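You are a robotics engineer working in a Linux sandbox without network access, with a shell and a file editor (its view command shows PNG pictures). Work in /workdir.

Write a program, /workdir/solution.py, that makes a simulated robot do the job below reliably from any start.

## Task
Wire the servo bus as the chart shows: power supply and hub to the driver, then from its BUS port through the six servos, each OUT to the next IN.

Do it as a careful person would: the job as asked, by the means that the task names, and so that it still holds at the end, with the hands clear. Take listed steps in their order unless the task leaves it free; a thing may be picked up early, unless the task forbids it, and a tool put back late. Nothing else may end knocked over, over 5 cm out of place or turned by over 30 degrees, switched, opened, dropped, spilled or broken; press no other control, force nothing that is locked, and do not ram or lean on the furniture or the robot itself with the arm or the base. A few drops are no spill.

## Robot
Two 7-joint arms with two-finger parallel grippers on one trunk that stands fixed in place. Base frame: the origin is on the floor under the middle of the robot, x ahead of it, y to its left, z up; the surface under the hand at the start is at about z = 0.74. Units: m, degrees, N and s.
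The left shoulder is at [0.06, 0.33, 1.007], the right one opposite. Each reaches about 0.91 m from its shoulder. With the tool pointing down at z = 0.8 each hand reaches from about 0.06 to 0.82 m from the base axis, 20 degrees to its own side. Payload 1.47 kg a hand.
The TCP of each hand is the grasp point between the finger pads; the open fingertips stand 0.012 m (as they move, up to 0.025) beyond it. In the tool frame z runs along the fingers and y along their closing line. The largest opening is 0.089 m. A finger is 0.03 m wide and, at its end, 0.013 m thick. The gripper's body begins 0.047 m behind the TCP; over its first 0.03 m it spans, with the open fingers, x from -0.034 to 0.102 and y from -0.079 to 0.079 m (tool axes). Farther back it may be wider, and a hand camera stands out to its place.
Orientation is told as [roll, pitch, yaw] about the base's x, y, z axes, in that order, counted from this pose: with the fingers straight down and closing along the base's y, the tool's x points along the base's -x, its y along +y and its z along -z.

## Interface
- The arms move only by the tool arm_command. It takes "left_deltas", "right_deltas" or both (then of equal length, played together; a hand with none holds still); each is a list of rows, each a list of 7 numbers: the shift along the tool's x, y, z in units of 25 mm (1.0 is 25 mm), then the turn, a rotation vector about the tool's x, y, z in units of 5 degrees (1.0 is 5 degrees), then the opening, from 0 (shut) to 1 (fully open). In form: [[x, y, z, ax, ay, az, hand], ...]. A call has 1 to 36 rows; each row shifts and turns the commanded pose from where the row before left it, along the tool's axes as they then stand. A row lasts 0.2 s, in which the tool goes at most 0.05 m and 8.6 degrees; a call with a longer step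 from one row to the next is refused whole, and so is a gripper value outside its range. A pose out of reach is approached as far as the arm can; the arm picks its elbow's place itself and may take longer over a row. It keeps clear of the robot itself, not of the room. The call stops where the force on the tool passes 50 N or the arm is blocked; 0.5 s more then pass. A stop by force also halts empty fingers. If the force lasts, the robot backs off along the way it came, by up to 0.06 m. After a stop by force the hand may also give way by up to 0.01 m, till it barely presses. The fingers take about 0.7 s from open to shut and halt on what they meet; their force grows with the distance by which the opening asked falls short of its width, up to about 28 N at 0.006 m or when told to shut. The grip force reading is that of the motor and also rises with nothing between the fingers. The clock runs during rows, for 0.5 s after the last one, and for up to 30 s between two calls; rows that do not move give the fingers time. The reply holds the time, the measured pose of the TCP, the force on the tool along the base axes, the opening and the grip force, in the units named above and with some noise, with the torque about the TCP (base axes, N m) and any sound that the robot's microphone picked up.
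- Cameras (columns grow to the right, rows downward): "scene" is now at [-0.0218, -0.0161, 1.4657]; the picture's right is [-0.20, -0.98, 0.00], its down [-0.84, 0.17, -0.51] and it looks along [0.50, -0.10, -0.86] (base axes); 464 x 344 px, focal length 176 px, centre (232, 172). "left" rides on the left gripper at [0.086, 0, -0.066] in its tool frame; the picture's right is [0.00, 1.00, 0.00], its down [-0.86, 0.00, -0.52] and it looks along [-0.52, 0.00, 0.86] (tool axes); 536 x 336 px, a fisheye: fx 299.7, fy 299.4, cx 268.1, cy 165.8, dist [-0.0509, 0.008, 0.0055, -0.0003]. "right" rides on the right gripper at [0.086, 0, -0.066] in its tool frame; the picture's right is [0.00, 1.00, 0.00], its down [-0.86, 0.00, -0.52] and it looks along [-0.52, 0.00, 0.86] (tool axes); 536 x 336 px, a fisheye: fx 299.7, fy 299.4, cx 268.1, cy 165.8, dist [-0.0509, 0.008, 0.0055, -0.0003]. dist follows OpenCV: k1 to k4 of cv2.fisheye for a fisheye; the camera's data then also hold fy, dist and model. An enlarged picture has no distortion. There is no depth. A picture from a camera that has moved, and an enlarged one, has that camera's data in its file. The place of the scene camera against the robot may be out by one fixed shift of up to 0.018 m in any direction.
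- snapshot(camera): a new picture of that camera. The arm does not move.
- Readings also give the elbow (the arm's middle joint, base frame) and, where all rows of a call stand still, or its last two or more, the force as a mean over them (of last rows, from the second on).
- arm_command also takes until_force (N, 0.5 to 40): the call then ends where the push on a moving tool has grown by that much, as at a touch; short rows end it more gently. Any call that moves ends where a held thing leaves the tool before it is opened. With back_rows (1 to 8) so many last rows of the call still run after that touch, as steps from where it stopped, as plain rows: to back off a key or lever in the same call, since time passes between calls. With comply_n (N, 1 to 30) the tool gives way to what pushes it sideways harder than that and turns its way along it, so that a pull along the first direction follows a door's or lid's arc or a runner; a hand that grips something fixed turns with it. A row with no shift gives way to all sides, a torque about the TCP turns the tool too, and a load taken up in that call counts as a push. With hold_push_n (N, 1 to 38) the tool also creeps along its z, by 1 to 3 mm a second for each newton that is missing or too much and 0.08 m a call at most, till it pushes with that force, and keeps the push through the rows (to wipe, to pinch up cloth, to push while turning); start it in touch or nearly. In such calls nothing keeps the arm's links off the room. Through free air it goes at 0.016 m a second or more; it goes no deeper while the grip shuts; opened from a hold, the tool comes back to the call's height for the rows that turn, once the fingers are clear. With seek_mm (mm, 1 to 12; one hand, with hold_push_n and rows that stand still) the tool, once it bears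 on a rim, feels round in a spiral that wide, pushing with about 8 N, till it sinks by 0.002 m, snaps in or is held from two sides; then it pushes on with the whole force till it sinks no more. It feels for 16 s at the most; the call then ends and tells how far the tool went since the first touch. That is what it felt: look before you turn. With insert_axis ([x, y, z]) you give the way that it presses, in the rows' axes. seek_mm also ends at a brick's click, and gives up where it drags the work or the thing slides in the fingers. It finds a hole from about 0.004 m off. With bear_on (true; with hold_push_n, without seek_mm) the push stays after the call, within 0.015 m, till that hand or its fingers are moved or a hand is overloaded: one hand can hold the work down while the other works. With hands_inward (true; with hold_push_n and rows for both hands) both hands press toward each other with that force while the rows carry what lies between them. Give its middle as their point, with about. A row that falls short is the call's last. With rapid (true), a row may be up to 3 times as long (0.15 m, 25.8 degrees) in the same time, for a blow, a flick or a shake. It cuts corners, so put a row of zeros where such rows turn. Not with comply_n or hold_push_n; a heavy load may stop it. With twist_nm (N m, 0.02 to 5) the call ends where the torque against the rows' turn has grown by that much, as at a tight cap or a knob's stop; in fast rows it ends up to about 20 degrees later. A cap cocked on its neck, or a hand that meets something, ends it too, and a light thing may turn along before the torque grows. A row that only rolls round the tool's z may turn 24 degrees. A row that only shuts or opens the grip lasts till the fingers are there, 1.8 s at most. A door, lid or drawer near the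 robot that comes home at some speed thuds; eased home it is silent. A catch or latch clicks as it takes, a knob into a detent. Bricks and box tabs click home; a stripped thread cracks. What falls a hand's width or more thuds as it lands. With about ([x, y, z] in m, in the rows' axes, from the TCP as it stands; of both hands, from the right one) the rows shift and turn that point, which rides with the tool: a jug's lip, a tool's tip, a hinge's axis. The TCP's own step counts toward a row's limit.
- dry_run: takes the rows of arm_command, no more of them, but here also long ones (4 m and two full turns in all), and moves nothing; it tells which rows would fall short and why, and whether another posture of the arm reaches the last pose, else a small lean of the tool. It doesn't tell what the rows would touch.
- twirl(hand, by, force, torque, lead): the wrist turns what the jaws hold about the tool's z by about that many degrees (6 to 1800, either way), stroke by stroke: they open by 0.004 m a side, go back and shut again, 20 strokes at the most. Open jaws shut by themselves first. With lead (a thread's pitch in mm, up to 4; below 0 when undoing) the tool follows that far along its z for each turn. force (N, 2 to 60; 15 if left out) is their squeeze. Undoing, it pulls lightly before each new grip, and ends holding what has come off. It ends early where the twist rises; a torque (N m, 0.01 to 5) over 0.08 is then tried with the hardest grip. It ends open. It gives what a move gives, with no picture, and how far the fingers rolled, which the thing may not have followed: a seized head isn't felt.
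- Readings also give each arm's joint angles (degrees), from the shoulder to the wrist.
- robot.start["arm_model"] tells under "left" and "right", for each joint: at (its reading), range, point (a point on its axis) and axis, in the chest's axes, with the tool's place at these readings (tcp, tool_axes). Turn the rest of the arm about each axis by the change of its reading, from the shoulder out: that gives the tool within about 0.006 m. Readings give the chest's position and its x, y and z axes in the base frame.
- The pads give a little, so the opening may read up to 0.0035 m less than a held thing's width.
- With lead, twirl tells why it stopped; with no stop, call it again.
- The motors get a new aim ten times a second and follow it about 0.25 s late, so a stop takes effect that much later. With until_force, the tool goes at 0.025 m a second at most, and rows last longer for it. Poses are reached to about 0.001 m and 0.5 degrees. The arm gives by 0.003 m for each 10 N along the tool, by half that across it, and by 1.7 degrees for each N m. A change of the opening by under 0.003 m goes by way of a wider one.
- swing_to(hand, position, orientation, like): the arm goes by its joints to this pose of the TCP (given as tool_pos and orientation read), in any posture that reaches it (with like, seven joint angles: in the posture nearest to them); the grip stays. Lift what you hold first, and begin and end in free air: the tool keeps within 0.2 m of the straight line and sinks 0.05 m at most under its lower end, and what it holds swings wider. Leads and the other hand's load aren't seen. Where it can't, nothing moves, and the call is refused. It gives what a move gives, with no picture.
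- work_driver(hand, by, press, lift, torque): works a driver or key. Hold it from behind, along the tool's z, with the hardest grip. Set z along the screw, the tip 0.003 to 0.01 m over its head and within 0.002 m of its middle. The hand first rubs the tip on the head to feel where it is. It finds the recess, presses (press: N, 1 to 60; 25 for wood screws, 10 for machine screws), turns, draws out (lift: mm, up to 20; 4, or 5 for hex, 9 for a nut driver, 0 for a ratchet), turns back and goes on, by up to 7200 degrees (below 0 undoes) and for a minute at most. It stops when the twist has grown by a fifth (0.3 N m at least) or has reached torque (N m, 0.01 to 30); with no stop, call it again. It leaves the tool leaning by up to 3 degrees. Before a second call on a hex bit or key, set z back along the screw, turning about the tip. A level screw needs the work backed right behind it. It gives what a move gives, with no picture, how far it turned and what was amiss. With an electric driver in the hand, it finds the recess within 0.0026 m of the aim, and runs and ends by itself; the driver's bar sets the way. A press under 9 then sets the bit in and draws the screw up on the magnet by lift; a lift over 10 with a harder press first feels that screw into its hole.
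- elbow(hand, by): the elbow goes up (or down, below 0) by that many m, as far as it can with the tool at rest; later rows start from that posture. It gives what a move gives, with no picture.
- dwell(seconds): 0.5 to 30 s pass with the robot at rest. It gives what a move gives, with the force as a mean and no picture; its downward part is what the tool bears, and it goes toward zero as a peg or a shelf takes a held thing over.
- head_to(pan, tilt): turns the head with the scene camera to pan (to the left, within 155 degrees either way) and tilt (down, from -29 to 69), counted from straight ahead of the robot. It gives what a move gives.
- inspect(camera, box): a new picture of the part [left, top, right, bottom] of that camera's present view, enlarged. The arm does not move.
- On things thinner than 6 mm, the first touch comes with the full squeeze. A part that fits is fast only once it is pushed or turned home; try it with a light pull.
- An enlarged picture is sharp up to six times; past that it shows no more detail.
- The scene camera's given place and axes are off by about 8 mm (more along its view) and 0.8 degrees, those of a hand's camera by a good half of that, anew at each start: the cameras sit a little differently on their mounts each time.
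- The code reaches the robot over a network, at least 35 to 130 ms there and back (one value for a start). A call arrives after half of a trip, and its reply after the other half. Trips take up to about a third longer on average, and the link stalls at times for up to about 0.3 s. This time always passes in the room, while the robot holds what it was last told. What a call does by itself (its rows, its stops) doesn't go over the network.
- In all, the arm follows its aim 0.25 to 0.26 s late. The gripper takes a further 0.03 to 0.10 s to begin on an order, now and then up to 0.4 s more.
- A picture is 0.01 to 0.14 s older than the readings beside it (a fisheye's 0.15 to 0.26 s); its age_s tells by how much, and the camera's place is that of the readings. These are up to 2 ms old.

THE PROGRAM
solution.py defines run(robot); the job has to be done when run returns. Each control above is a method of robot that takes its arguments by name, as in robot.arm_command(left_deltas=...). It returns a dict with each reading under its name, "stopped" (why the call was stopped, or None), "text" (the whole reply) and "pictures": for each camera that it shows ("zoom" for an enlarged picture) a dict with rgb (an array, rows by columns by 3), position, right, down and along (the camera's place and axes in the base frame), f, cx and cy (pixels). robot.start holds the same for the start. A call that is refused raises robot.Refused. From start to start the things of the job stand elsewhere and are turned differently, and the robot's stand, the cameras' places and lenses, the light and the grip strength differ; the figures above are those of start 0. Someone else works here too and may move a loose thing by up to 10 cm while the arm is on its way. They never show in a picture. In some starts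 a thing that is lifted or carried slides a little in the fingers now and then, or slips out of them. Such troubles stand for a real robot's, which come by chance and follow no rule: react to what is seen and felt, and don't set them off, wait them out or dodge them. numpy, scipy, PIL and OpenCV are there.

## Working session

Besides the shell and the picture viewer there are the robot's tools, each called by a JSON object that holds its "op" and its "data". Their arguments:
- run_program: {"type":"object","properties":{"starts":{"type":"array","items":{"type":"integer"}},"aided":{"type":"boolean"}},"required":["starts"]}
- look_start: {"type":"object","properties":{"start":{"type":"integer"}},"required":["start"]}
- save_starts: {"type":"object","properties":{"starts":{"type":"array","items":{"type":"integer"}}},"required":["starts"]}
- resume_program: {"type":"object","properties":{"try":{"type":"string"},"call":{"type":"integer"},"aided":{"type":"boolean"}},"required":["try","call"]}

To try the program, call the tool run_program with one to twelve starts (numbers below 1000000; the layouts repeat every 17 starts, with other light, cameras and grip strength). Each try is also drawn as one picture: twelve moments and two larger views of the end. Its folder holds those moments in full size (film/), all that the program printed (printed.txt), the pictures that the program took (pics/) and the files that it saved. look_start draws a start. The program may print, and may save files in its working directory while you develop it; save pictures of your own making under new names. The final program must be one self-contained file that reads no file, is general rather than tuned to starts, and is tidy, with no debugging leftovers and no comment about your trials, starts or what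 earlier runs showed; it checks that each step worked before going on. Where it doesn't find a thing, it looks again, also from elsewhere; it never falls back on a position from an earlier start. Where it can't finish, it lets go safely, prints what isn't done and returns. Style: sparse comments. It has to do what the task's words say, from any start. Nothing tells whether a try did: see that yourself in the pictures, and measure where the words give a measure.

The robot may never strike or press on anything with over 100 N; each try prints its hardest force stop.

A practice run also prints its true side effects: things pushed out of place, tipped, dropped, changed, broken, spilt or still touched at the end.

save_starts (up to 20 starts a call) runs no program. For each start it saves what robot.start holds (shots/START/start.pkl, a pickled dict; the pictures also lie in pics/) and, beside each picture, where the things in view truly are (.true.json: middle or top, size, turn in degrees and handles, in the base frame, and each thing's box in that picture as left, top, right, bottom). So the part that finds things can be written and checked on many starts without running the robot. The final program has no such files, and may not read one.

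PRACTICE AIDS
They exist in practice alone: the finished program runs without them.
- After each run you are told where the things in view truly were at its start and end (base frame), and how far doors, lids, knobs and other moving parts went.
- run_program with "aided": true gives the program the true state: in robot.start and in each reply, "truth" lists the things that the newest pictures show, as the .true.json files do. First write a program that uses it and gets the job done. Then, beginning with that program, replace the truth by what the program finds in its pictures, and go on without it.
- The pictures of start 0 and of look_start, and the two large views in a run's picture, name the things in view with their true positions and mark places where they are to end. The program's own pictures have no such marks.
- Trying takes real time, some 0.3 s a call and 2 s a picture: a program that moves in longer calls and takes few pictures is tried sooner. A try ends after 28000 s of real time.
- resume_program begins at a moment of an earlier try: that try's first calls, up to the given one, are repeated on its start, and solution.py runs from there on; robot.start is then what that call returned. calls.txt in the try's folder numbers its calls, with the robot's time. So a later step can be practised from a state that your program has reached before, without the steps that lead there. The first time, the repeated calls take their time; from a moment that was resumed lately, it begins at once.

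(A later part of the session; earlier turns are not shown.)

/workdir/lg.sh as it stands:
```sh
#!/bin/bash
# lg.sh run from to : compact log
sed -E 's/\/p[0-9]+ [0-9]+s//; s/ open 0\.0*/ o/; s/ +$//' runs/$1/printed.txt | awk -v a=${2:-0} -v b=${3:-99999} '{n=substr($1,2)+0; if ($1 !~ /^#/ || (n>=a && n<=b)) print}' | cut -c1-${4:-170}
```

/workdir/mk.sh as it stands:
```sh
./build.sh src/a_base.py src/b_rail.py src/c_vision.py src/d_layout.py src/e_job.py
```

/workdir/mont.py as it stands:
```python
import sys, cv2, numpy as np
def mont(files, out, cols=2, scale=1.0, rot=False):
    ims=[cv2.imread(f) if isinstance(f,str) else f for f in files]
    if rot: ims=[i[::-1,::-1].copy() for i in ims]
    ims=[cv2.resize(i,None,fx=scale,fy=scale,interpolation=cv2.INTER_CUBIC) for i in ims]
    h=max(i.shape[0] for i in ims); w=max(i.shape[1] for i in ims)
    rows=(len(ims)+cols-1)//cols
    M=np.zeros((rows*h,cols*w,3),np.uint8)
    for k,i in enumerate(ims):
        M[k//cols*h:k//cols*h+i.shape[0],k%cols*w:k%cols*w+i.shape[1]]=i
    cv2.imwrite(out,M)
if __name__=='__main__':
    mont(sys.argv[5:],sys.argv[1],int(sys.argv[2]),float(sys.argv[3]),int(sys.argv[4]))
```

```bash
cd /workdir && sed -n 300,560p src/e_job.py
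```

```text
            note("pulled", depth() * 1000, rig.state["stopped"])  #dbg
            if rig.state["stopped"] and depth() > nose - 0.0015 and not rig.heard("pop", since):
                return True
        rig.shift(hand, -(relu(depth()) + 0.005) * AHEAD, step=0.003, settle=0)
        return False

    def insert(self, hand, hold, name):
        rig, rail = self.rig, self.rail
        for attempt in range(3):
            hold, good, picture = self.check_hold(hand, hold)
            if not good:
                return False
            offset, sure = peak(rim_scores(picture, hold.kind, rail.port(name), 0.0035, 1e-4), 1e-4)
            note("rim", offset * 1000, sure)  #dbg
            port = rail.port(name) + (offset if sure > 0.45 else 0)
            p, R = hold.pose(port - 0.004 * AHEAD)
            rig.move(hand, p + 0.5 * (rig.aim[hand][0] - rig.pose(hand)[0]), R, step=0.004, settle=1)
            if self.push_home(hand, hold, port, seek=attempt > 0):
                return True
            rig.move(hand, *hold.pose(port - STAND_OFF * AHEAD), step=0.005, settle=3)
        return False

    def let_go(self, hand):
        self.rig.grip(hand, self.rig.opening(hand) + 0.004)

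    def set_down(self, hand):
        rig = self.rig
        rig.move(hand, np.r_[rig.aim[hand][0][:2], self.rail.table + FINGER_REACH + 0.003], step=0.005, until_force=4)
        self.let_go(hand)

    def put_down(self, hand, hold, goal, height=HIGH_CARRY):
        rig = self.rig
        if rig.opening(hand) > 0.006 and not self.carry(hand, hold, goal, height) and rig.opening(hand) > 0.006:
            self.ease(hand)
            return self.set_down(hand)
        self.let_go(hand)

    def ease(self, hand):
        """Gives way to a cable that pulls at the hand."""
        rig = self.rig
        for _ in range(3):
            pull = rig.force(hand) * [1, 1, 0]
            p, R = rig.pose(hand)
            p = p + 0.012 * unit(pull)
            if np.linalg.norm(pull) < 1.5 or self.rail.clearance(p, R, rig.opening(hand)) < 0.012:
                break
            note("EASE", pull)  #dbg
            rig.move(hand, p, R, step=0.005, settle=3, until_force=3)

    def withdraw(self, hand):
        """Straight up, so that no cable stays hooked on a finger."""
        rig, level = self.rig, self.rail.table + HOVER + 0.01
        for _ in range(3):
            p = rig.aim[hand][0]
            if p[2] > level - 0.015 or rig.move(hand, np.r_[p[:2], level], step=0.005, until_force=2.5):
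                break
            note("HOOKED")  #dbg
            self.ease(hand)
            rig.grip(hand, 0.008)

    def tow(self, view, plug):
        """Pinches the plug's cable where there is room and draws the plug clear along the table."""
        rig, rail = self.rig, self.rail
        for piece, pull in view.towing_moves(plug)[:8]:
            for rewind, hand, pitch in itertools.product((False, True), self.hands_for(piece.p[1]), (0, -10)):
                p, R = grasp_pose(piece, pitch, rail.table)
                lifted = p + 0.003 * UP
                stops = [(np.r_[p[:2], rail.table + 0.075], R), (p, R), (lifted + np.r_[pull, 0], R)]
                if (max(rig.stretch(hand, *s) for s in stops) > FULL_STRETCH or min(rail.clearance(*s, 0.016) for s in stops) < 0.001
                        or not self.ready(hand, stops, rewind)):
                    continue
                note("=== tow", plug.p * 1000, plug.yaw, "at", piece.p * 1000, piece.yaw, "by", pull * 1000)  #dbg
                self.bench.tried.append(piece)
                rig.width[hand] = 0.016
                self.go(hand, *stops[0], settle=0)
                rig.move(hand, p - 0.002 * UP, R, step=0.004, until_force=3)
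                if rig.pose(hand)[0][2] - p[2] < 0.005:
                    rig.grip(hand, 0.0)
                    if 0.001 < rig.opening(hand) < 0.005 and not rig.follow({hand: [(lifted, R), stops[-1]]}, step=0.005, until_force=3):
                        rig.shift(hand, 0.015 * unit(lifted - rig.aim[hand][0]), step=0.005, until_force=3)
                    rig.grip(hand, 0.014)
                self.withdraw(hand)
                return True
        return False

    def bring(self, view, plug, goal):
        """Takes the plug to a spot or into a port. One that cannot be taken is towed clear instead."""
        bench, tries = self.bench, self.bench.tries(plug)
        note("=== plug", plug.p * 1000, plug.yaw, "->", goal.port or goal.p * 1000, "trapped", view.trapped(plug), "tries", tries)  #dbg
        towing = tries % 3 != 2 if view.trapped(plug) else tries % 2
        if not (towing and self.tow(view, plug)):
            plan = None if bench.blocked(plug) else self.plan(plug, goal)
            if plan:
                self.pick_and_place(view, plug, goal, *plan)
            elif not towing:
                self.tow(view, plug)
        bench.tried.append(plug)

    def pick_and_place(self, view, plug, goal, hand, pitch):
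        hold = self.take(hand, plug, pitch)
        if not hold: note("FAIL take")  #dbg
        if hold and not goal.port:
            way = np.linspace(plug.p, goal.p, 20)
            self.put_down(hand, hold, goal, LOW_CARRY if view.board.read(view.wired, way, 1.0).min() > 0.03 else HIGH_CARRY)
        elif hold and self.carry(hand, hold, goal) and self.insert(hand, hold, goal.port):
            self.bench.seated.add(goal.port)
            self.let_go(hand)
        elif hold:
            note("FAIL insert")  #dbg
            self.put_down(hand, hold, view.free_spot(plug))
        self.withdraw(hand)

    # Checking the plugs in their ports

    def look_at_seats(self, names):
        """For each of one device's ports how far its plug stands out; None where there is no plug."""
        rig, rail = self.rig, self.rail
        middle = np.mean([rail.port(n) for n in names], 0)
        for hand, pitch in itertools.product(self.hands_for(middle[1]), (0, -10, -20)):
            pose = (np.r_[middle[0] - 0.04, middle[1], rail.table + HOVER + 0.005], tool_axes(0, pitch, 0))
            if rig.stretch(hand, *pose) < FULL_STRETCH and self.ready(hand, [pose], True):
                rig.width[hand] = FULL_OPEN
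                self.go(hand, *pose, settle=4)
                picture = rig.zoom(hand, middle - 0.015 * AHEAD, int(45 + 1800 * abs(rail.port(names[0])[1] - middle[1])))
                break
        else:
            return {}
        gaps = {}
        for name in names:
            plug = refine(picture, self.bench.in_port(name), [0.001, 0.0008, 0.002, 3, 5, 6])
            front = picture.at_height(picture.project(plug.point(BODY_LENGTH / 2)), rail.port(name)[2])
            rim = peak(rim_scores(picture, plug.kind, rail.port(name), 0.002, 1e-4), 1e-4)[1]
            gaps[name] = (rail.port(name) - front)[0] if rim < 0.5 or plug.score > 0.7 else None
            note("seat", name, (rail.port(name) - front) * 1000, "yaw", plug.yaw, "tilt", plug.tilt, "score", plug.score, "rim", rim)  #dbg
            debug_fit(picture, plug, name)  #dbg
        return gaps

    def grip_seated(self, name, gap=0.0):
        plug = self.bench.in_port(name)
        plug.p -= gap * AHEAD
        plan = self.plan(plug, self.before_port(name))
        if not plan:
            return None, None
        hand, pitch = plan
        self.rig.width[hand] = BODIES[plug.kind][0] + 0.005
        p, R = grasp_pose(plug, pitch, plug.p[2] - 0.002)
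        self.go(hand, np.r_[p[:2], self.rail.table + HOVER], R)
        hold = self.grip_plug(hand, plug, p, R, 0.003)
        if not hold:
            self.withdraw(hand)
        return hand, hold

    def pull_out(self, hand, hold, name):
        rig, plug = self.rig, self.bench.in_port(name)
        rig.shift(hand, -0.02 * AHEAD, step=0.003, until_force=25)
        self.bench.seated.discard(name)
        side = 1 if any(name == link[0] for link in LINKS) else -1
        spot = Plug(plug.kind, np.r_[plug.p[:2] + [-0.14, 0.02 * min(side, 0)], self.rail.table + 0.006], plug.R)
        self.put_down(hand, hold, spot)
        self.withdraw(hand)

    def check_seats(self):
        """Looks at every plug that was seated; pushes loose ones home, and forgets those that are gone."""
        bench, self.sounds_known = self.bench, len(self.rig.sounds)
        groups = {tuple(n for n in self.rail.group(name) if n in bench.seated) for name in bench.seated}
        for names in sorted(groups, key=lambda g: -PORTS[g[0]][1]):
            for name, gap in self.look_at_seats(names).items():
                if gap is None:
                    bench.seated.discard(name)
                elif gap > 0.0025:
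                    note("=== reseat", name)  #dbg
                    hand, hold = self.grip_seated(name, gap)
                    if hold and self.push_home(hand, hold, self.rail.port(name)):
                        self.let_go(hand)
                        self.withdraw(hand)
                    elif hold:
                        self.pull_out(hand, hold, name)

    # Wiring

    def confirm(self, link):
        """Follows the cable from one of the link's ports to the other. A plug of the wrong lead is pulled out again."""
        bench, against = self.bench, 0
        after = LINKS[min(LINKS.index(link) + 1, len(LINKS) - 1)]
        for y, back in (((bench.middle(link) + 2 * bench.middle(after)) / 3, 0), (bench.middle(link) + 0.06, 0.02), (bench.middle(link) - 0.06, -0.03)):
            self.view = self.survey(link, y, back)
            if self.view.joined(link):
                return True
            against += any(p.mate and p.doubt < 0.3 for p in map(self.view.fixed.get, link))
        note("=== unconfirmed", link, against)  #dbg
        return against < 2

    def step(self, link, shuffling):
        """One move toward wiring this link."""
        bench = self.bench
        view, self.view = self.view or self.survey(link), None
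        lead = view.lead_for(link)
        inside = [p for p in view.intruders(link, lead or ()) if bench.tries(p) < 3 and (lead or p.kind != kind_of(link))] if shuffling else []
        if inside:
            _, plug, spot = min((view.clearing_move(p, link, inside) for p in inside), key=lambda move: move[0])
            return self.bring(view, plug, spot)
        for aside, back in ((0.06, 0.04), (-0.12, 0.04), (0.25, 0.02), (-0.35, 0.02), (0.5, 0.02)):
            if lead:
                break
            y = np.clip(bench.middle(link) + aside, bench.middle(LINKS[-1]), bench.middle(LINKS[0]) + 0.15)
            view = self.survey(link, y, back)
            lead = view.lead_for(link)
        if not lead:
            return self.check_seats()
        if len(lead) == 1:
            return self.bring(view, lead[0], self.before_port(next(n for n in link if n not in bench.seated)))
        stuck = [p for p in lead if view.trapped(p)]
        if stuck and shuffling:
            return self.bring(view, stuck[0], view.free_spot(stuck[0]))
        first = view.first_plug(lead, link)
        if not first and shuffling:
            return self.bring(view, lead[1], view.staging_spot(lead[1], link))
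        plug, name = first or (lead[0], link[0])
        self.bring(view, plug, self.before_port(name))

    def wire(self, link):
        bench = self.bench
        for move in range(24):
            missing = [n for n in link if n not in bench.seated]
            self.step(link, shuffling=move < 12)
            if self.rig.heard("pop", self.sounds_known):
                self.check_seats()
            if link in bench.wired():
                if self.confirm(link):
                    return
                self.view = None
                hand, hold = self.grip_seated(missing[0])
                if hold:
                    self.pull_out(hand, hold, missing[0])
        raise Trouble(f"{link[0]} to {link[1]} could not be plugged in")

    def wire_all(self):
        for _ in range(len(LINKS) + 6):
            todo = [link for link in LINKS if link not in self.bench.wired()]
            if not todo:
                self.check_seats()
                if len(self.bench.wired()) == len(LINKS):
                    return
            else:
                if LINKS[LINKS.index(todo[0]):] != todo:
                    self.view = None
                self.wire(todo[0])


def run(robot):
    job = Job(robot)
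    try:
        job.find_rail()
        job.wire_all()
    except Trouble as trouble:
        print(f"Stopped: {trouble}.")
    for hand in HANDS:
        job.park(hand)
    for link in LINKS:
        if not job.bench or link not in job.bench.wired():
            print(f"Not wired: {link[0]} to {link[1]}.")
```

```bash
cd /workdir && ./mk.sh && cp -r src tmp/src_012
```

```text
(no output)
```

{"op": "run_program", "data": {"starts": [1,2,3,4,5,6]}}

```text
start 1: the program ran to its end; ended at 946 s after 468 calls; force stops 0; side effects: none; picture: runs/012_start1/film.png
truly, at the start (base frame, m): power lead middle [0.488, 0.15, 0.743]; power plug middle [0.579, 0.159, 0.746], turned -99.0 degrees; power plug middle [0.571, 0.112, 0.746], turned -99.0 degrees; usb lead middle [0.562, 0.144, 0.743]; usb plug middle [0.646, 0.163, 0.746], turned -83.0 degrees; usb plug middle [0.652, 0.116, 0.746], turned -83.0 degrees; servo lead middle [0.618, 0.016, 0.743]; servo plug middle [0.681, 0.053, 0.746], turned -78.0 degrees; servo plug middle [0.691, 0.006, 0.746], turned -78.0 degrees; servo lead middle [0.623, -0.115, 0.743]; servo plug middle [0.677, -0.067, 0.746], turned -69.0 degrees; servo plug middle [0.696, -0.111, 0.746], turned -67.0 degrees; servo lead middle [0.552, -0.078, 0.743]; servo plug middle [0.62, -0.052, 0.746], turned -88.0 degrees; servo plug middle [0.622, -0.1, 0.746], turned -88.0 degrees; servo lead middle [0.592, -0.258, 0.743]
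truly, at the end (base frame, m): power lead middle [0.65, 0.2, 0.764]; power plug middle [0.713, 0.125, 0.774], turned -90.0 degrees; power plug middle [0.714, 0.27, 0.774], turned -90.0 degrees; usb lead middle [0.632, 0.155, 0.767]; usb plug middle [0.713, 0.189, 0.774], turned -90.0 degrees; usb plug middle [0.713, 0.085, 0.774], turned -90.0 degrees; servo lead middle [0.644, 0.012, 0.768]; servo plug middle [0.713, 0.044, 0.774], turned -90.0 degrees; servo plug middle [0.712, -0.021, 0.774], turned -90.0 degrees; servo lead middle [0.644, -0.079, 0.768]; servo plug middle [0.712, -0.049, 0.774], turned -90.0 degrees; servo plug middle [0.712, -0.109, 0.774], turned -90.0 degrees; servo lead middle [0.644, -0.254, 0.767]; servo plug middle [0.712, -0.225, 0.774], turned -90.0 degrees; servo plug middle [0.712, -0.285, 0.775], turned -90.0 degrees; servo lead middle [0.644, -0.167, 0.769]

start 2: the program ran to its end; ended at 903 s after 418 calls; force stops 0; side effects: none; picture: runs/012_start2/film.png
truly, at the start (base frame, m): power lead middle [0.308, 0.293, 0.743]; power plug middle [0.397, 0.313, 0.746], turned -93.0 degrees; power plug middle [0.395, 0.265, 0.746], turned -93.0 degrees; usb lead middle [0.33, 0.114, 0.743]; usb plug middle [0.389, 0.183, 0.746], turned -56.0 degrees; usb plug middle [0.416, 0.144, 0.746], turned -56.0 degrees; servo lead middle [0.422, 0.148, 0.743]; servo plug middle [0.487, 0.18, 0.746], turned -83.0 degrees; servo plug middle [0.494, 0.133, 0.746], turned -82.0 degrees; servo lead middle [0.352, -0.012, 0.743]; servo plug middle [0.422, 0.005, 0.746], turned -96.0 degrees; servo plug middle [0.417, -0.043, 0.746], turned -96.0 degrees; servo lead middle [0.382, -0.177, 0.743]; servo plug middle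 [0.432, -0.124, 0.746], turned -63.0 degrees; servo plug middle [0.454, -0.167, 0.746], turned -63.0 degrees; servo lead middle [0.31, -0.237, 0.743]
truly, at the end (base frame, m): power lead middle [0.434, 0.197, 0.758]; power plug middle [0.514, 0.27, 0.774], turned -90.0 degrees; power plug middle [0.514, 0.125, 0.774], turned -90.0 degrees; usb lead middle [0.504, 0.286, 0.777]; usb plug middle [0.514, 0.19, 0.774], turned -90.0 degrees; usb plug middle [0.445, 0.341, 0.75], turned 106.0 degrees; servo lead middle [0.434, 0.338, 0.744]; servo plug middle [0.424, 0.265, 0.746], turned 160.0 degrees; servo plug middle [0.384, 0.286, 0.749], turned 157.0 degrees; servo lead middle [0.369, 0.254, 0.743]; servo plug middle [0.381, 0.187, 0.746], turned 170.0 degrees; servo plug middle [0.342, 0.185, 0.746], turned 175.0 degrees; servo lead middle [0.382, -0.177, 0.743]; servo plug middle [0.432, -0.124, 0.746], turned -63.0 degrees; servo plug middle [0.454, -0.167, 0.746], turned -63.0 degrees; servo lead middle [0.31, -0.237, 0.743]

start 3: the program ran to its end; ended at 1563 s after 771 calls; force stops 0; side effects: none; picture: runs/012_start3/film.png
truly, at the start (base frame, m): power lead middle [0.381, 0.249, 0.743]; power plug middle [0.467, 0.277, 0.746], turned -87.0 degrees; power plug middle [0.469, 0.229, 0.746], turned -87.0 degrees; usb lead middle [0.418, 0.124, 0.743]; usb plug middle [0.505, 0.152, 0.746], turned -88.0 degrees; usb plug middle [0.506, 0.104, 0.746], turned -87.0 degrees; servo lead middle [0.383, 0.083, 0.744]; servo plug middle [0.451, 0.112, 0.746], turned -87.0 degrees; servo plug middle [0.453, 0.062, 0.746], turned -85.0 degrees; servo lead middle [0.469, 0.029, 0.743]; servo plug middle [0.534, 0.06, 0.746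], turned -83.0 degrees; servo plug middle [0.54, 0.013, 0.746], turned -83.0 degrees; servo lead middle [0.457, -0.16, 0.743]; servo plug middle [0.516, -0.117, 0.746], turned -73.0 degrees; servo plug middle [0.53, -0.163, 0.746], turned -73.0 degrees; servo lead middle [0.407, -0.289, 0.743]
truly, at the end (base frame, m): power lead middle [0.485, 0.154, 0.757]; power plug middle [0.564, 0.22, 0.774], turned -91.0 degrees; power plug middle [0.563, 0.075, 0.774], turned -92.0 degrees; usb lead middle [0.519, 0.115, 0.771]; usb plug middle [0.562, 0.033, 0.774], turned -82.0 degrees; usb plug middle [0.563, 0.14, 0.774], turned -90.0 degrees; servo lead middle [0.497, -0.498, 0.764]; servo plug middle [0.562, -0.451, 0.774], turned -90.0 degrees; servo plug middle [0.561, -0.517, 0.774], turned -68.0 degrees; servo lead middle [0.494, -0.038, 0.768]; servo plug middle [0.562, -0.005, 0.774], turned -90.0 degrees; servo plug middle [0.562, -0.071, 0.774], turned -90.0 degrees; servo lead middle [0.494, -0.129, 0.768]; servo plug middle [0.562, -0.099, 0.774], turned -90.0 degrees; servo plug middle [0.562, -0.159, 0.774], turned -90.0 degrees; servo lead middle [0.494, -0.217, 0.769]

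start 4: the program ran to its end; ended at 930 s after 467 calls; force stops 0; side effects: none; picture: runs/012_start4/film.png
truly, at the start (base frame, m): power lead middle [0.602, 0.381, 0.743]; power plug middle [0.671, 0.439, 0.746], turned -65.0 degrees; power plug middle [0.692, 0.396, 0.746], turned -65.0 degrees; usb lead middle [0.514, 0.296, 0.743]; usb plug middle [0.596, 0.337, 0.746], turned -79.0 degrees; usb plug middle [0.605, 0.29, 0.746], turned -79.0 degrees; servo lead middle [0.621, 0.275, 0.743]; servo plug middle [0.681, 0.322, 0.746], turned -98.0 degrees; servo plug middle [0.675, 0.274, 0.746], turned -98.0 degrees; servo lead middle [0.568, 0.119, 0.743]; servo plug middle [0.637, 0.142, 0.746], turned -91.0 degrees; servo plug middle [0.636, 0.093, 0.746], turned -91.0 degrees; servo lead middle [0.566, 0.049, 0.743]; servo plug middle [0.638, 0.058, 0.746], turned -102.0 degrees; servo plug middle [0.628, 0.011, 0.746], turned -102.0 degrees; servo lead middle [0.585, -0.058, 0.743]
truly, at the end (base frame, m): power lead middle [0.634, 0.347, 0.758]; power plug middle [0.714, 0.42, 0.774], turned -90.0 degrees; power plug middle [0.714, 0.275, 0.774], turned -90.0 degrees; usb lead middle [0.63, 0.287, 0.758]; usb plug middle [0.714, 0.339, 0.774], turned -90.0 degrees; usb plug middle [0.714, 0.235, 0.774], turned -90.0 degrees; servo lead middle [0.652, -0.298, 0.759]; servo plug middle [0.712, -0.251, 0.774], turned -91.0 degrees; servo plug middle [0.712, -0.312, 0.775], turned -90.0 degrees; servo lead middle [0.645, 0.162, 0.768]; servo plug middle [0.713, 0.194, 0.774], turned -90.0 degrees; servo plug middle [0.713, 0.129, 0.774], turned -90.0 degrees; servo lead middle [0.644, 0.071, 0.768]; servo plug middle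 [0.712, 0.101, 0.774], turned -90.0 degrees; servo plug middle [0.712, 0.041, 0.774], turned -91.0 degrees; servo lead middle [0.644, -0.017, 0.769]

start 5: the program ran to its end; ended at 1138 s after 557 calls; force stops 0; side effects: none; picture: runs/012_start5/film.png
truly, at the start (base frame, m): power lead middle [0.484, 0.28, 0.743]; power plug middle [0.572, 0.303, 0.746], turned -91.0 degrees; power plug middle [0.572, 0.255, 0.746], turned -91.0 degrees; usb lead middle [0.488, 0.186, 0.743]; usb plug middle [0.573, 0.218, 0.746], turned -85.0 degrees; usb plug middle [0.577, 0.17, 0.746], turned -85.0 degrees; servo lead middle [0.496, 0.087, 0.743]; servo plug middle [0.554, 0.131, 0.746], turned -72.0 degrees; servo plug middle [0.569, 0.085, 0.746], turned -72.0 degrees; servo lead middle [0.566, 0.085, 0.743]; servo plug middle [0.63, 0.12, 0.746], turned -80.0 degrees; servo plug middle [0.638, 0.073, 0.746], turned -80.0 degrees; servo lead middle [0.579, -0.148, 0.743]; servo plug middle [0.641, -0.11, 0.746], turned -78.0 degrees; servo plug middle [0.651, -0.157, 0.746], turned -78.0 degrees; servo lead middle [0.436, -0.133, 0.743]
truly, at the end (base frame, m): power lead middle [0.584, 0.247, 0.758]; power plug middle [0.664, 0.32, 0.774], turned -90.0 degrees; power plug middle [0.664, 0.175, 0.774], turned -90.0 degrees; usb lead middle [0.58, 0.192, 0.758]; usb plug middle [0.663, 0.24, 0.774], turned -90.0 degrees; usb plug middle [0.663, 0.135, 0.773], turned -90.0 degrees; servo lead middle [0.594, -0.028, 0.767]; servo plug middle [0.662, 0.001, 0.774], turned -90.0 degrees; servo plug middle [0.662, -0.059, 0.774], turned -90.0 degrees; servo lead middle [0.594, 0.063, 0.768]; servo plug middle [0.662, 0.095, 0.774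], turned -90.0 degrees; servo plug middle [0.662, 0.029, 0.774], turned -91.0 degrees; servo lead middle [0.594, -0.116, 0.768]; servo plug middle [0.662, -0.147, 0.774], turned -90.0 degrees; servo lead middle [0.594, -0.204, 0.768]; servo plug middle [0.662, -0.175, 0.774], turned -90.0 degrees

start 6: the program ran to its end; ended at 1033 s after 509 calls; force stops 0; side effects: none; picture: runs/012_start6/film.png
truly, at the start (base frame, m): power lead middle [0.514, 0.336, 0.743]; power plug middle [0.604, 0.325, 0.746], turned -112.0 degrees; power plug middle [0.586, 0.28, 0.746], turned -112.0 degrees; usb lead middle [0.511, 0.149, 0.743]; usb plug middle [0.593, 0.187, 0.746], turned -81.0 degrees; usb plug middle [0.601, 0.14, 0.746], turned -81.0 degrees; servo lead middle [0.576, 0.046, 0.743]; servo plug middle [0.644, 0.074, 0.746], turned -86.0 degrees; servo plug middle [0.647, 0.026, 0.746], turned -86.0 degrees; servo lead middle [0.565, -0.04, 0.743]; servo plug middle [0.637, -0.028, 0.746], turned -100.0 degrees; servo plug middle [0.629, -0.076, 0.746], turned -100.0 degrees; servo lead middle [0.433, -0.139, 0.743]; servo plug middle [0.488, -0.091, 0.746], turned -68.0 degrees; servo plug middle [0.506, -0.136, 0.746], turned -68.0 degrees; servo lead middle [0.523, -0.239, 0.743]
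truly, at the end (base frame, m): power lead middle [0.584, 0.197, 0.76]; power plug middle [0.664, 0.27, 0.775], turned -90.0 degrees; power plug middle [0.663, 0.125, 0.775], turned -90.0 degrees; usb lead middle [0.579, 0.138, 0.76]; usb plug middle [0.664, 0.189, 0.774], turned -90.0 degrees; usb plug middle [0.664, 0.085, 0.774], turned -90.0 degrees; servo lead middle [0.594, 0.012, 0.768]; servo plug middle [0.662, 0.044, 0.774], turned -90.0 degrees; servo plug middle [0.662, -0.021, 0.774], turned -90.0 degrees; servo lead middle [0.594, -0.079, 0.767]; servo plug middle [0.662, -0.049, 0.774], turned -90.0 degrees; servo plug middle [0.662, -0.109, 0.774], turned -90.0 degrees; servo lead middle [0.594, -0.342, 0.768]; servo plug middle [0.662, -0.313, 0.774], turned -90.0 degrees; servo plug middle [0.662, -0.373, 0.775], turned -90.0 degrees; servo lead middle [0.594, -0.167, 0.769]
```

```bash
cd /workdir && cat > ev.sh <<'EOF'
#!/bin/bash
# ev.sh run : event summary
grep -E "===|FAIL|heard|Stopped|Not wired|CRASH|Error|REFUSED|rewound|sought|Trace|File|EASE|HOOKED|pulled" runs/$1/printed.txt | sed -E 's/\/p[0-9]+ [0-9]+s//; s/([0-9]{2,})\.[0-9]+/\1/g; s/ 74[0-9]\]/]/g; s/([0-9]\.[0-9])[0-9]+/\1/g; s/ trapped False//; s/ tries 0//; s/=== //; s/rewound ([a-z]+ -?1).*/rewound \1/' | cut -c1-${2:-130} | awk '/heard: snap/{printf " SNAP"; next} /rewound/{printf " RW"; next} {printf "\n%s",$0}'; echo
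EOF
for s in 1 2 4; do echo "--- $s"; ./ev.sh 012_start$s; done
```

```text
--- 1

#49 plug [651 112] 4 -> [543 34]
#62 plug [644 160] 4 -> [627 94]
#80 plug [575 157] -8 -> driver DC SNAP
#98 plug [597 54] -60 -> supply OUT SNAP
#115 plug [680 50] 12 -> [651 30]
#128 plug [642 87] -54 -> hub USB RW SNAP
#148 plug [563 63] -76 -> driver USB SNAP
#165 sought [10 -0.3 -1.1] stopped in row 3 (left hand): it sank and bears again, or is held from two sides; the commanded pose is
#167 HOOKED
#169 HOOKED RW
#177 plug [652 29] 6 -> driver BUS SNAP
#193 plug [697 -3.7] -6 -> servo 1 IN SNAP
#210 plug [619 -53] 0 -> [555 -55]
#223 plug [603 -107] 8 -> [555 -109]
#238 plug [677 -68] 20 -> servo 1 OUT SNAP
#254 plug [698 -106] -10 -> servo 2 IN SNAP
#270 plug [555 -110] 0 -> [531 -216]
#283 plug [656 -226] 6 -> servo 2 OUT SNAP
#299 plug [668 -251] -46 -> servo 3 IN SNAP
#315 plug [531 -217] -6 -> [519 -292]
#328 plug [493 -170] 46 -> servo 3 OUT SNAP
#345 plug [544 -293] -104 -> servo 4 IN SNAP
#363 plug [652 -326] -14 -> servo 4 OUT SNAP
#379 plug [660 -389] -42 -> servo 5 IN SNAP
#395 plug [627 -468] 28 -> servo 5 OUT RW SNAP
#415 plug [664 -496] -42 -> servo 6 IN SNAP RW RW
--- 2

#49 plug [412 142] 34 -> [354 95]
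#59 FAIL take
#63 plug [492 131] 6 -> [438 -24]
#77 plug [385 182] 36 -> [354 119]
#87 FAIL take
#91 plug [464 122] 40 -> [438 35]
#104 plug [384 181] 32 -> [354 131] tries 1
#105 tow [384 181] 32 at [359 167] 29 by [-42 -26]
#114 plug [390 263] -4 -> driver DC SNAP
#131 plug [405 299] 76 -> supply OUT SNAP
#147 plug [342 155] 30 -> hub USB SNAP
#164 plug [376 30] -62 -> driver USB
#174 FAIL take
#178 plug [384 31] -80 -> driver USB
#188 FAIL take
#192 plug [385 31] -80 -> driver USB tries 1
#193 tow [385 31] -80 at [378 70] -78 by [-7 52]
#202 plug [440 85] -10 -> [426 47]
#215 plug [356 40] -92 -> driver USB
#225 FAIL take
#229 plug [357 41] -92 -> driver USB tries 1
#230 tow [357 41] -92 at [359 73] -90 by [-3 54]
#239 plug [421 65] -36 -> [402 47]
#252 plug [324 50] -104 -> driver USB
#262 FAIL take
#266 plug [325 50] -102 -> driver USB tries 1
#267 tow [325 50] -102 at [339 115] 78 by [5 57]
#276 plug [405 61] -46 -> [402 47]
#289 plug [327 79] -108 -> driver USB
#292 FAIL take
#295 plug [327 78] -108 -> driver USB tries 1
#296 tow [327 78] -108 at [343 134] 78 by [15 65]
#305 plug [347 139] -98 -> driver USB
#308 FAIL take
#311 plug [348 139] -96 -> driver USB tries 1
#312 tow [348 139] -96 at [354 181] 80 by [-6 88]
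#321 plug [336 225] -116 -> driver USB
#324 FAIL take
#327 plug [336 225] -116 -> driver USB tries 1
#328 tow [336 225] -116 at [358 266] 56 by [30 50]
#337 plug [365 270] -116 -> driver USB
#347 FAIL take
#351 plug [356 257] -132 -> driver USB
#361 FAIL take
#365 plug [356 256] -132 -> driver USB tries 1
#366 tow [356 256] -132 at [393 296] 46 by [46 55]
#375 plug [374 295] -144 -> driver USB
#385 FAIL take
#389 plug [373 295] -144 -> driver USB tries 1
#390 tow [373 295] -144 at [424 331] 28 by [53 40]
#399 plug [441 352] -170 -> driver USB
#400 tow [441 352] -170 at [491 361] 12 by [-39 31]
#410 plug [445 340] -162 -> driver USB
#411 tow [445 340] -162 at [482 351] 14 by [-55 43]
Stopped: hub USB to driver USB could not be plugged in.
Not wired: hub USB to driver USB.
Not wired: driver BUS to servo 1 IN.
Not wired: servo 1 OUT to servo 2 IN.
Not wired: servo 2 OUT to servo 3 IN.
Not wired: servo 3 OUT to servo 4 IN.
Not wired: servo 4 OUT to servo 5 IN.
Not wired: servo 5 OUT to servo 6 IN.
--- 4

#51 plug [674 273] -8 -> [531 173]
#65 plug [604 288] 10 -> [531 281]
#78 plug [590 334] -2 -> [531 317]
#93 plug [688 394] 26 -> driver DC SNAP
#109 plug [670 434] 46 -> supply OUT RW SNAP
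#129 plug [585 232] -46 -> [555 217]
#142 plug [529 316] -2 -> hub USB SNAP
#159 plug [574 243] -78 -> driver USB RW SNAP
#176 HOOKED
#178 HOOKED
#180 HOOKED
#184 plug [636 140] -2 -> driver BUS SNAP
#200 plug [646 98] -50 -> servo 1 IN SNAP
#216 plug [637 57] -12 -> servo 1 OUT SNAP
#229 HOOKED
#231 HOOKED RW
#238 plug [640 11] -56 -> servo 2 IN SNAP
#254 plug [654 -78] -36 -> servo 2 OUT SNAP
#270 plug [635 -112] -66 -> servo 3 IN SNAP
#292 plug [530 -167] 12 -> servo 3 OUT SNAP
#309 plug [588 -199] -92 -> servo 4 IN SNAP
#325 plug [674 -243] 28 -> servo 5 IN SNAP
#341 plug [691 -169] 16 -> servo 4 OUT trapped True
#342 tow [691 -169] 16 at [668 -175] 16 by [-52 -18]
#350 plug [691 -169] 18 -> servo 4 OUT trapped True tries 1
#351 tow [691 -169] 18 at [661 -179] 18 by [-52 -18]
#360 plug [651 -161] 38 -> servo 4 OUT SNAP
#385 plug [517 164] 60 -> [519 -301]
#400 plug [496 -130] 38 -> servo 5 OUT SNAP
#417 plug [560 -325] -64 -> servo 6 IN SNAP RW
```

```bash
cd /workdir && for s in 3 5 6; do echo "--- $s"; ./ev.sh 012_start$s; done
```

```text
--- 3

#49 plug [539 12] 6 -> [477 -50]
#62 plug [506 104] 2 -> [381 81]
#77 plug [446 145] -12 -> [369 141]
#90 plug [449 111] 4 -> [369 117]
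#103 plug [467 227] 0 -> driver DC SNAP
#120 plug [474 257] 70 -> supply OUT SNAP
#136 plug [491 34] 14 -> [477 5.5]
#149 plug [408 67] 18 -> [369 33]
#154 FAIL take
#158 plug [408 67] 18 -> [369 33] tries 1
#159 tow [408 67] 18 at [364 52] 21 by [-39 -34]
#168 plug [369 144] 2 -> hub USB SNAP
#185 plug [376 52] -52 -> driver USB
#190 FAIL take
#194 plug [376 52] -52 -> driver USB tries 1
#195 tow [376 52] -52 at [366 141] 62 by [65 173]
#205 plug [390 191] -98 -> driver USB RW
#222 FAIL take
#226 plug [387 185] -102 -> driver USB tries 1 RW
#232 tow [387 185] -102 at [416 265] 61 by [18 88]
#242 plug [396 220] -102 -> driver USB RW
#259 FAIL take
#263 plug [396 212] -104 -> driver USB
#273 FAIL take
#277 plug [397 211] -104 -> driver USB tries 1 RW
#283 tow [397 211] -104 at [425 292] 67 by [8 74]
#287 heard: pop
#296 reseat hub USB
#309 plug [550 153] -46 -> driver USB trapped True RW
#315 tow [550 153] -46 at [504 244] -78 by [-61 180]
#325 plug [471 316] -66 -> driver USB SNAP
#342 plug [476 4.9] 0 -> driver BUS SNAP
#360 HOOKED
#362 HOOKED
#364 HOOKED RW
#371 plug [517 -75] -32 -> servo 1 IN SNAP
#393 plug [515 -117] 16 -> servo 1 OUT SNAP
#409 plug [536 -159] -18 -> servo 2 IN SNAP
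#425 plug [479 -287] -18 -> servo 2 OUT SNAP
#446 plug [480 -311] -70 -> servo 3 IN SNAP
#462 plug [546 -369] 10 -> servo 3 OUT SNAP
#478 plug [534 -375] -34 -> servo 4 IN SNAP
#494 plug [390 -449] -18 -> servo 4 OUT SNAP
#511 plug [413 -476] -104 -> servo 5 IN SNAP RW RW
#549 plug [388 163] -52 -> servo 6 IN SNAP
#616 plug [488 -292] 112 -> servo 5 OUT trapped True
#617 tow [488 -292] 112 at [502 -398] -88 by [-83 -86]
#627 plug [450 -337] 96 -> servo 5 OUT trapped True
#628 tow [450 -337] 96 at [459 -459] -75 by [3 -125]
#638 plug [461 -435] 88 -> servo 5 OUT trapped True RW
#644 tow [461 -435] 88 at [460 -459] 88 by [4 -51]
#652 plug [461 -435] 92 -> servo 5 OUT trapped True tries 1
#653 tow [461 -435] 92 at [461 -469] 88 by [4 -51]
#662 plug [463 -456] 88 -> servo 5 OUT tries 1
#663 tow [463 -456] 88 at [462 -481] 85 by [2 -42]
#671 plug [464 -456] 86 -> servo 5 OUT tries 2 SNAP
#697 plug [526 -81] 8 -> hub USB trapped True
#702 tow [526 -81] 8 at [451 -81] -11 by [-109 7]
#712 plug [485 -72] 10 -> hub USB trapped True
#714 tow [485 -72] 10 at [442 -78] -7 by [-68 -2]
#724 plug [396 -74] -34 -> hub USB SNAP
--- 5

#49 plug [576 168] 2 -> [493 145]
#62 plug [568 217] -2 -> [505 181]
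#77 plug [570 301] 0 -> supply OUT RW SNAP
#97 plug [586 242] -44 -> driver DC SNAP
#113 plug [568 83] 18 -> [481 57]
#129 plug [636 71] 6 -> [589 25]
#134 FAIL take
#135 HOOKED
#139 plug [636 72] 6 -> [589 25] tries 1
#140 tow [636 72] 6 at [612 70] 6 by [-47 13]
#148 plug [629 119] 10 -> [589 85]
#161 plug [505 181] -14 -> hub USB SNAP
#178 plug [503 136] -16 -> driver USB SNAP
#196 plug [596 87] 8 -> driver BUS
#201 FAIL take
#205 plug [596 87] 8 -> driver BUS tries 1
#209 tow [596 87] 8 at [557 80] 15 by [-43 -19]
#219 plug [557 75] 16 -> driver BUS tries 1
#223 tow [557 75] 16 at [534 68] 16 by [-52 -19]
#232 plug [579 57] 32 -> servo 1 IN
#239 FAIL take
#244 plug [559 76] 18 -> driver BUS tries 2
#261 pulled 6.4 stopped in row 2 (right hand): the force on the tool changed by as much as was asked; the commanded pose now lies 
#267 plug [642 47] -8 -> servo 1 IN SNAP
#285 plug [455 26] -70 -> [469 -76]
#298 plug [464 37] 34 -> servo 1 OUT SNAP
#315 plug [507 -91] -104 -> servo 2 IN SNAP
#332 plug [642 -111] 12 -> servo 2 OUT SNAP
#348 plug [652 -151] -10 -> servo 3 IN SNAP
#364 plug [484 -188] -28 -> [517 -229]
#377 plug [511 -153] 16 -> servo 3 OUT SNAP
#394 plug [572 -258] -66 -> servo 4 IN SNAP
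#410 plug [466 -257] 16 -> servo 4 OUT SNAP
#427 plug [579 -346] -62 -> servo 5 IN
#432 FAIL take
#436 plug [579 -346] -62 -> servo 5 IN tries 1
#437 tow [579 -346] -62 at [568 -325] -62 by [-26 36]
#445 plug [579 -347] -64 -> servo 5 IN tries 2
#450 FAIL take
#454 plug [580 -347] -62 -> servo 5 IN tries 3
#455 tow [580 -347] -62 at [563 -315] -60 by [-27 37]
#464 plug [554 -329] -76 -> servo 5 IN SNAP
#480 plug [555 -358] 8 -> servo 5 OUT SNAP
#496 plug [606 -428] -42 -> servo 6 IN SNAP
#522 reseat driver BUS SNAP RW RW
--- 6

#49 plug [601 137] 8 -> [517 82]
#64 plug [591 185] 2 -> [517 118]
#79 plug [583 278] -22 -> driver DC SNAP
#96 plug [605 300] 60 -> supply OUT SNAP
#112 plug [647 23] 2 -> [601 6.5]
#125 plug [645 70] 6 -> [589 46]
#138 plug [515 117] -6 -> hub USB SNAP
#155 plug [486 41] -62 -> driver USB SNAP
#169 HOOKED
#174 plug [628 -77] -10 -> [601 -109] RW RW
#194 plug [633 -32] 4 -> [589 -66]
#207 plug [589 45] 6 -> driver BUS SNAP
#229 plug [641 -10] -12 -> servo 1 IN SNAP
#246 plug [592 -66] -8 -> servo 1 OUT SNAP
#262 plug [623 -119] -28 -> servo 2 IN SNAP
#278 plug [573 -190] 24 -> servo 2 OUT SNAP
#294 plug [608 -223] -42 -> servo 3 IN SNAP
#310 plug [629 -313] 22 -> servo 3 OUT SNAP
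#326 plug [636 -325] -34 -> servo 4 IN SNAP
#342 plug [504 -136] 26 -> [469 -392]
#356 plug [426 -265] 54 -> servo 4 OUT SNAP
#370 HOOKED
#375 plug [501 -395] -108 -> servo 5 IN
#380 FAIL take
#384 plug [501 -395] -108 -> servo 5 IN tries 1 RW
#390 tow [501 -395] -108 at [514 -354] 75 by [16 69]
#398 plug [502 -395] -110 -> servo 5 IN tries 2 RW
#407 FAIL take
#411 plug [502 -395] -108 -> servo 5 IN tries 3 RW
#417 tow [502 -395] -108 at [518 -347] 74 by [15 45]
#426 plug [518 -359] -104 -> servo 5 IN RW SNAP
#446 plug [516 -411] 20 -> servo 5 OUT SNAP
#462 plug [603 -481] -46 -> servo 6 IN SNAP
```

View /workdir/runs/012_start3/film.png

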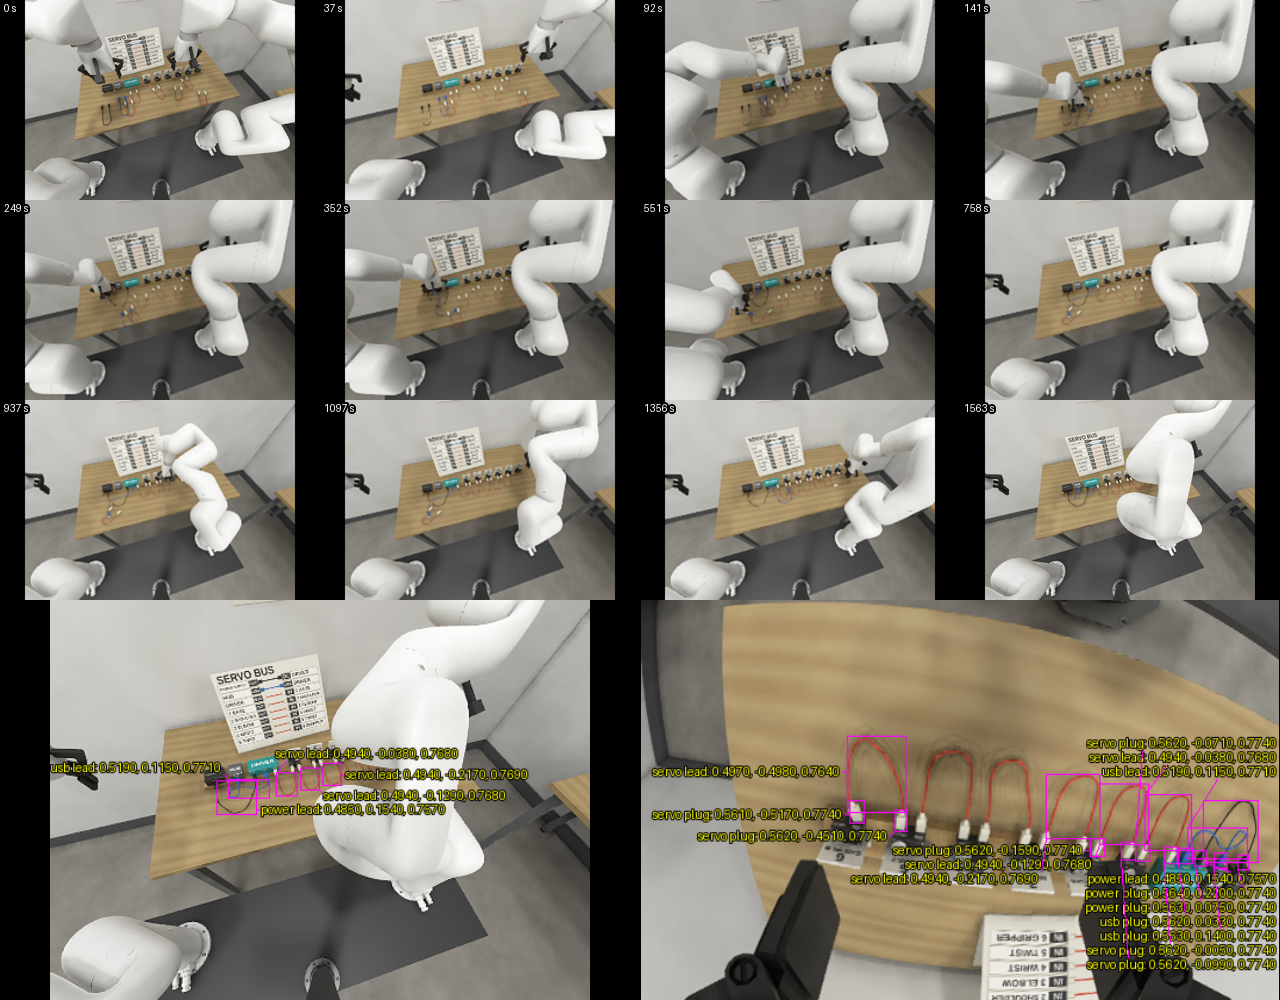

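```bash
cd /workdir && cat bm.py; ./lg.sh 012_start2 49 62; ./lg.sh 012_start2 164 178; ls runs/012_start2 | head -20; ls runs/012_start2/film
```

```text
"""bm.py run from to [kind] [cols] [scale] : montage of debug pictures"""
import sys,glob,cv2,numpy as np,os
from mont import mont
run,a,b=sys.argv[1],int(sys.argv[2]),int(sys.argv[3]); kind=sys.argv[4] if len(sys.argv)>4 else "board"
cols=int(sys.argv[5]) if len(sys.argv)>5 else 4; sc=float(sys.argv[6]) if len(sys.argv)>6 else 1
ims=[]
for f in sorted(glob.glob(f"runs/{run}/d*_{kind}.jpg")):
    n=int(os.path.basename(f)[1:5])
    if a<=n<=b:
        im=cv2.imread(f)
        if kind=="board": im=im[:290,80:460]
        else: im=cv2.resize(im,(380,380),interpolation=cv2.INTER_AREA)
        im=cv2.resize(im,None,fx=sc,fy=sc,interpolation=cv2.INTER_CUBIC)
        cv2.putText(im,str(n),(4,im.shape[0]-6),0,0.6,(0,255,255),2); ims.append(im)
mont(ims,"tmp/m.jpg",cols)
#49 pair [385.8 181.7] 32 [412.8 142.7] 34 cost 5.789 len 284 margin 24.21
#49 pair [421.8 3.685] -8 [416.8 -44.31] -8 cost 2.42 len 212 margin 27.58
#49 pair [485.8 179.7] 6 [492.8 131.7] 6 cost 3.932 len 212 margin 26.07
#49 === plug [412.8 142.7 746.3] 34 -> [354.8 95.69 746.3] trapped False tries 0
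#51 left at [0.4068 0.1373 0.8406] [0 -0.3 34] off [-0.2 -1.5 0.3] F [0.09 -0.39 -0.67] o263
#52 close [414.2 143.7 746.3] 34 0.9504 fit [0.2929 0.1071 -0.4864] [-0.2567 3.702 0.6318] 0.8416 covered 0.001797 beside 94.86
#53 left at [0.409 0.139 0.8141] [0 -0.3 34.5] off [0.2 -0.8 -1.2] F [-0.2 0.4 -0.3] o234
#54 left at [0.4088 0.1386 0.7699] [0 0.2 34.5] off [0 -1.2 -0.2] F [-0.26 -0.05 -0.1] o234
#55 left grip 0 -> 15.9 28 F [0.02 0.01 0.15]
#56 left at [0.4105 0.1396 0.7858] [0 0.1 34.5] off [1.7 0.2 -0.3] F [-0.05 0.15 0.22] o159
#57 hold [-7.703 -6.073e-15 24.05] -> [-8.615 1.11 24.59] tilt 1.204 3.338 0.7928 covered 0.08176
#58 left at [0.4093 0.1397 0.7699] [0 0.1 34.6] off [0 0.2 1.6] F [0.2 0.3 0.6] o159 stopped in row 5 (left hand): the force on the tool changed by as much as was asked; 
#59 left grip 19.9 -> 19.9 0 F [0.1 0.17 0.15]
#59 FAIL take
#60 left at [0.4096 0.1397 0.85] [0 0.1 34.6] off [0.3 0 -0.3] F [-0.12 0.3 -0.02] o199
#62 left at [0.3736 0.1977 1.007] [0.3 15.9 0.2] off [0.9 0 -0.1] F [-0.01 0.48 0.36] o889
Stopped: hub USB to driver USB could not be plugged in.
Not wired: hub USB to driver USB.
Not wired: driver BUS to servo 1 IN.
Not wired: servo 1 OUT to servo 2 IN.
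Not wired: servo 2 OUT to servo 3 IN.
Not wired: servo 3 OUT to servo 4 IN.
Not wired: servo 4 OUT to servo 5 IN.
Not wired: servo 5 OUT to servo 6 IN.

#164 pair supply OUT 0 driver DC 0 cost 13.15 len 308 margin 16.85
#164 pair hub USB 0 [376.8 30.69] -62 cost 2.704 len 300 margin 27.3
#164 pair [439.8 34.69] -10 [429.8 -20.31] -8 cost -3.75 len 212 margin 20.33
#164 pair [416.8 -45.31] -8 [421.8 1.686] -8 cost -5.429 len 212 margin 20.33
#164 === plug [376.8 30.69 746.3] -62 -> driver USB trapped False tries 0
#166 left at [0.3734 0.0363 0.8414] [0.2 0 -61.9] off [-0.1 -0.6 1.1] F [0.03 -0.01 -0.31] o258
#167 close [377.4 32.89 746.3] -62 0.9322 fit [0.5401 -0.4611 -0.4966] [-0.1937 3.177 2.592] 0.8748 covered 0.01887 beside 80.22
#168 left at [0.3761 0.0394 0.8141] [-0.1 0.3 -59.5] off [1.7 0.9 -1.2] F [-0.3 -0.2 -0.5] o223
#169 left at [0.3739 0.0378 0.7704] [0 -0.3 -59.6] off [-0.5 -0.7 0.3] F [0.17 0.05 -0.29] o227
#170 left grip 0 -> 15.6 27.8 F [0.19 0.1 0.09]
#171 left at [0.3729 0.0369 0.7869] [0 -0.3 -59.6] off [-1.4 -1.4 0.7] F [-0.18 0.14 -0.18] o156
#172 hold [-6.568 4.724e-15 24.71] -> [-8.324 0.5515 23.98] tilt 0.6798 3.781 0.784 covered 0.1042
#173 left at [0.3744 0.0382 0.7706] [0 -0.3 -59.6] off [0.6 0.4 2.3] F [0.5 -0.2 0.8] o156 stopped in row 5 (left hand): the force on the tool changed by as much as was a
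#174 left grip 19.6 -> 19.3 0.1 F [-0.06 0.07 0.11]
#174 FAIL take
#175 left at [0.3736 0.0391 0.8504] [0 -0.3 -59.6] off [-0.8 0.9 0.1] F [0.05 -0.09 0] o193
#177 left at [0.373 0.1368 1.008] [-0.1 16 0] off [0.3 -0.9 1.3] F [-0.28 0.04 0.18] o886
#178 pair supply OUT 0 driver DC 0 cost 12.96 len 308 margin 17.04
#178 pair hub USB 0 [384.8 31.69] -80 cost 3.172 len 300 margin 26.83
#178 pair [416.8 -44.31] -8 [420.8 2.686] -8 cost -5.54 len 212 margin 20.82
#178 pair [440.8 35.69] -12 [429.8 -20.31] -8 cost -3.565 len 212 margin 20.82
#178 === plug [384.8 31.69 746.3] -80 -> driver USB trapped False tries 0
Stopped: hub USB to driver USB could not be plugged in.
Not wired: hub USB to driver USB.
Not wired: driver BUS to servo 1 IN.
Not wired: servo 1 OUT to servo 2 IN.
Not wired: servo 2 OUT to servo 3 IN.
Not wired: servo 3 OUT to servo 4 IN.
Not wired: servo 4 OUT to servo 5 IN.
Not wired: servo 5 OUT to servo 6 IN.

calls.txt
d0049_board.jpg
d0052_fit.jpg
d0057_fit.jpg
d0063_board.jpg
d0066_fit.jpg
d0077_board.jpg
d0080_fit.jpg
d0085_fit.jpg
d0091_board.jpg
d0094_fit.jpg
d0104_board.jpg
d0114_board.jpg
d0117_fit.jpg
d0124_fit.jpg
d0131_board.jpg
d0134_fit.jpg
d0140_fit.jpg
d0147_board.jpg
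d0150_fit.jpg
00_0s.png
01_36s.png
02_64s.png
03_104s.png
04_156s.png
05_227s.png
06_284s.png
07_396s.png
08_555s.png
09_726s.png
10_807s.png
11_903s.png
```

```bash
cd /workdir && python3 bm.py 012_start2 50 400 fit 6 0.7 && cp tmp/m.jpg tmp/m1.jpg && python3 bm.py 012_start2 0 260 board 4 1 && grep -E " hold " runs/012_start*/printed.txt | awk '{print $NF}' | sort -n | awk '{a[NR]=$1} END{print NR, a[int(NR*0.5)], a[int(NR*0.8)], a[int(NR*0.9)], a[int(NR*0.95)], a[NR]}'
```

```text
113 0 0.02426 0.07996 0.1824 0.2453
```

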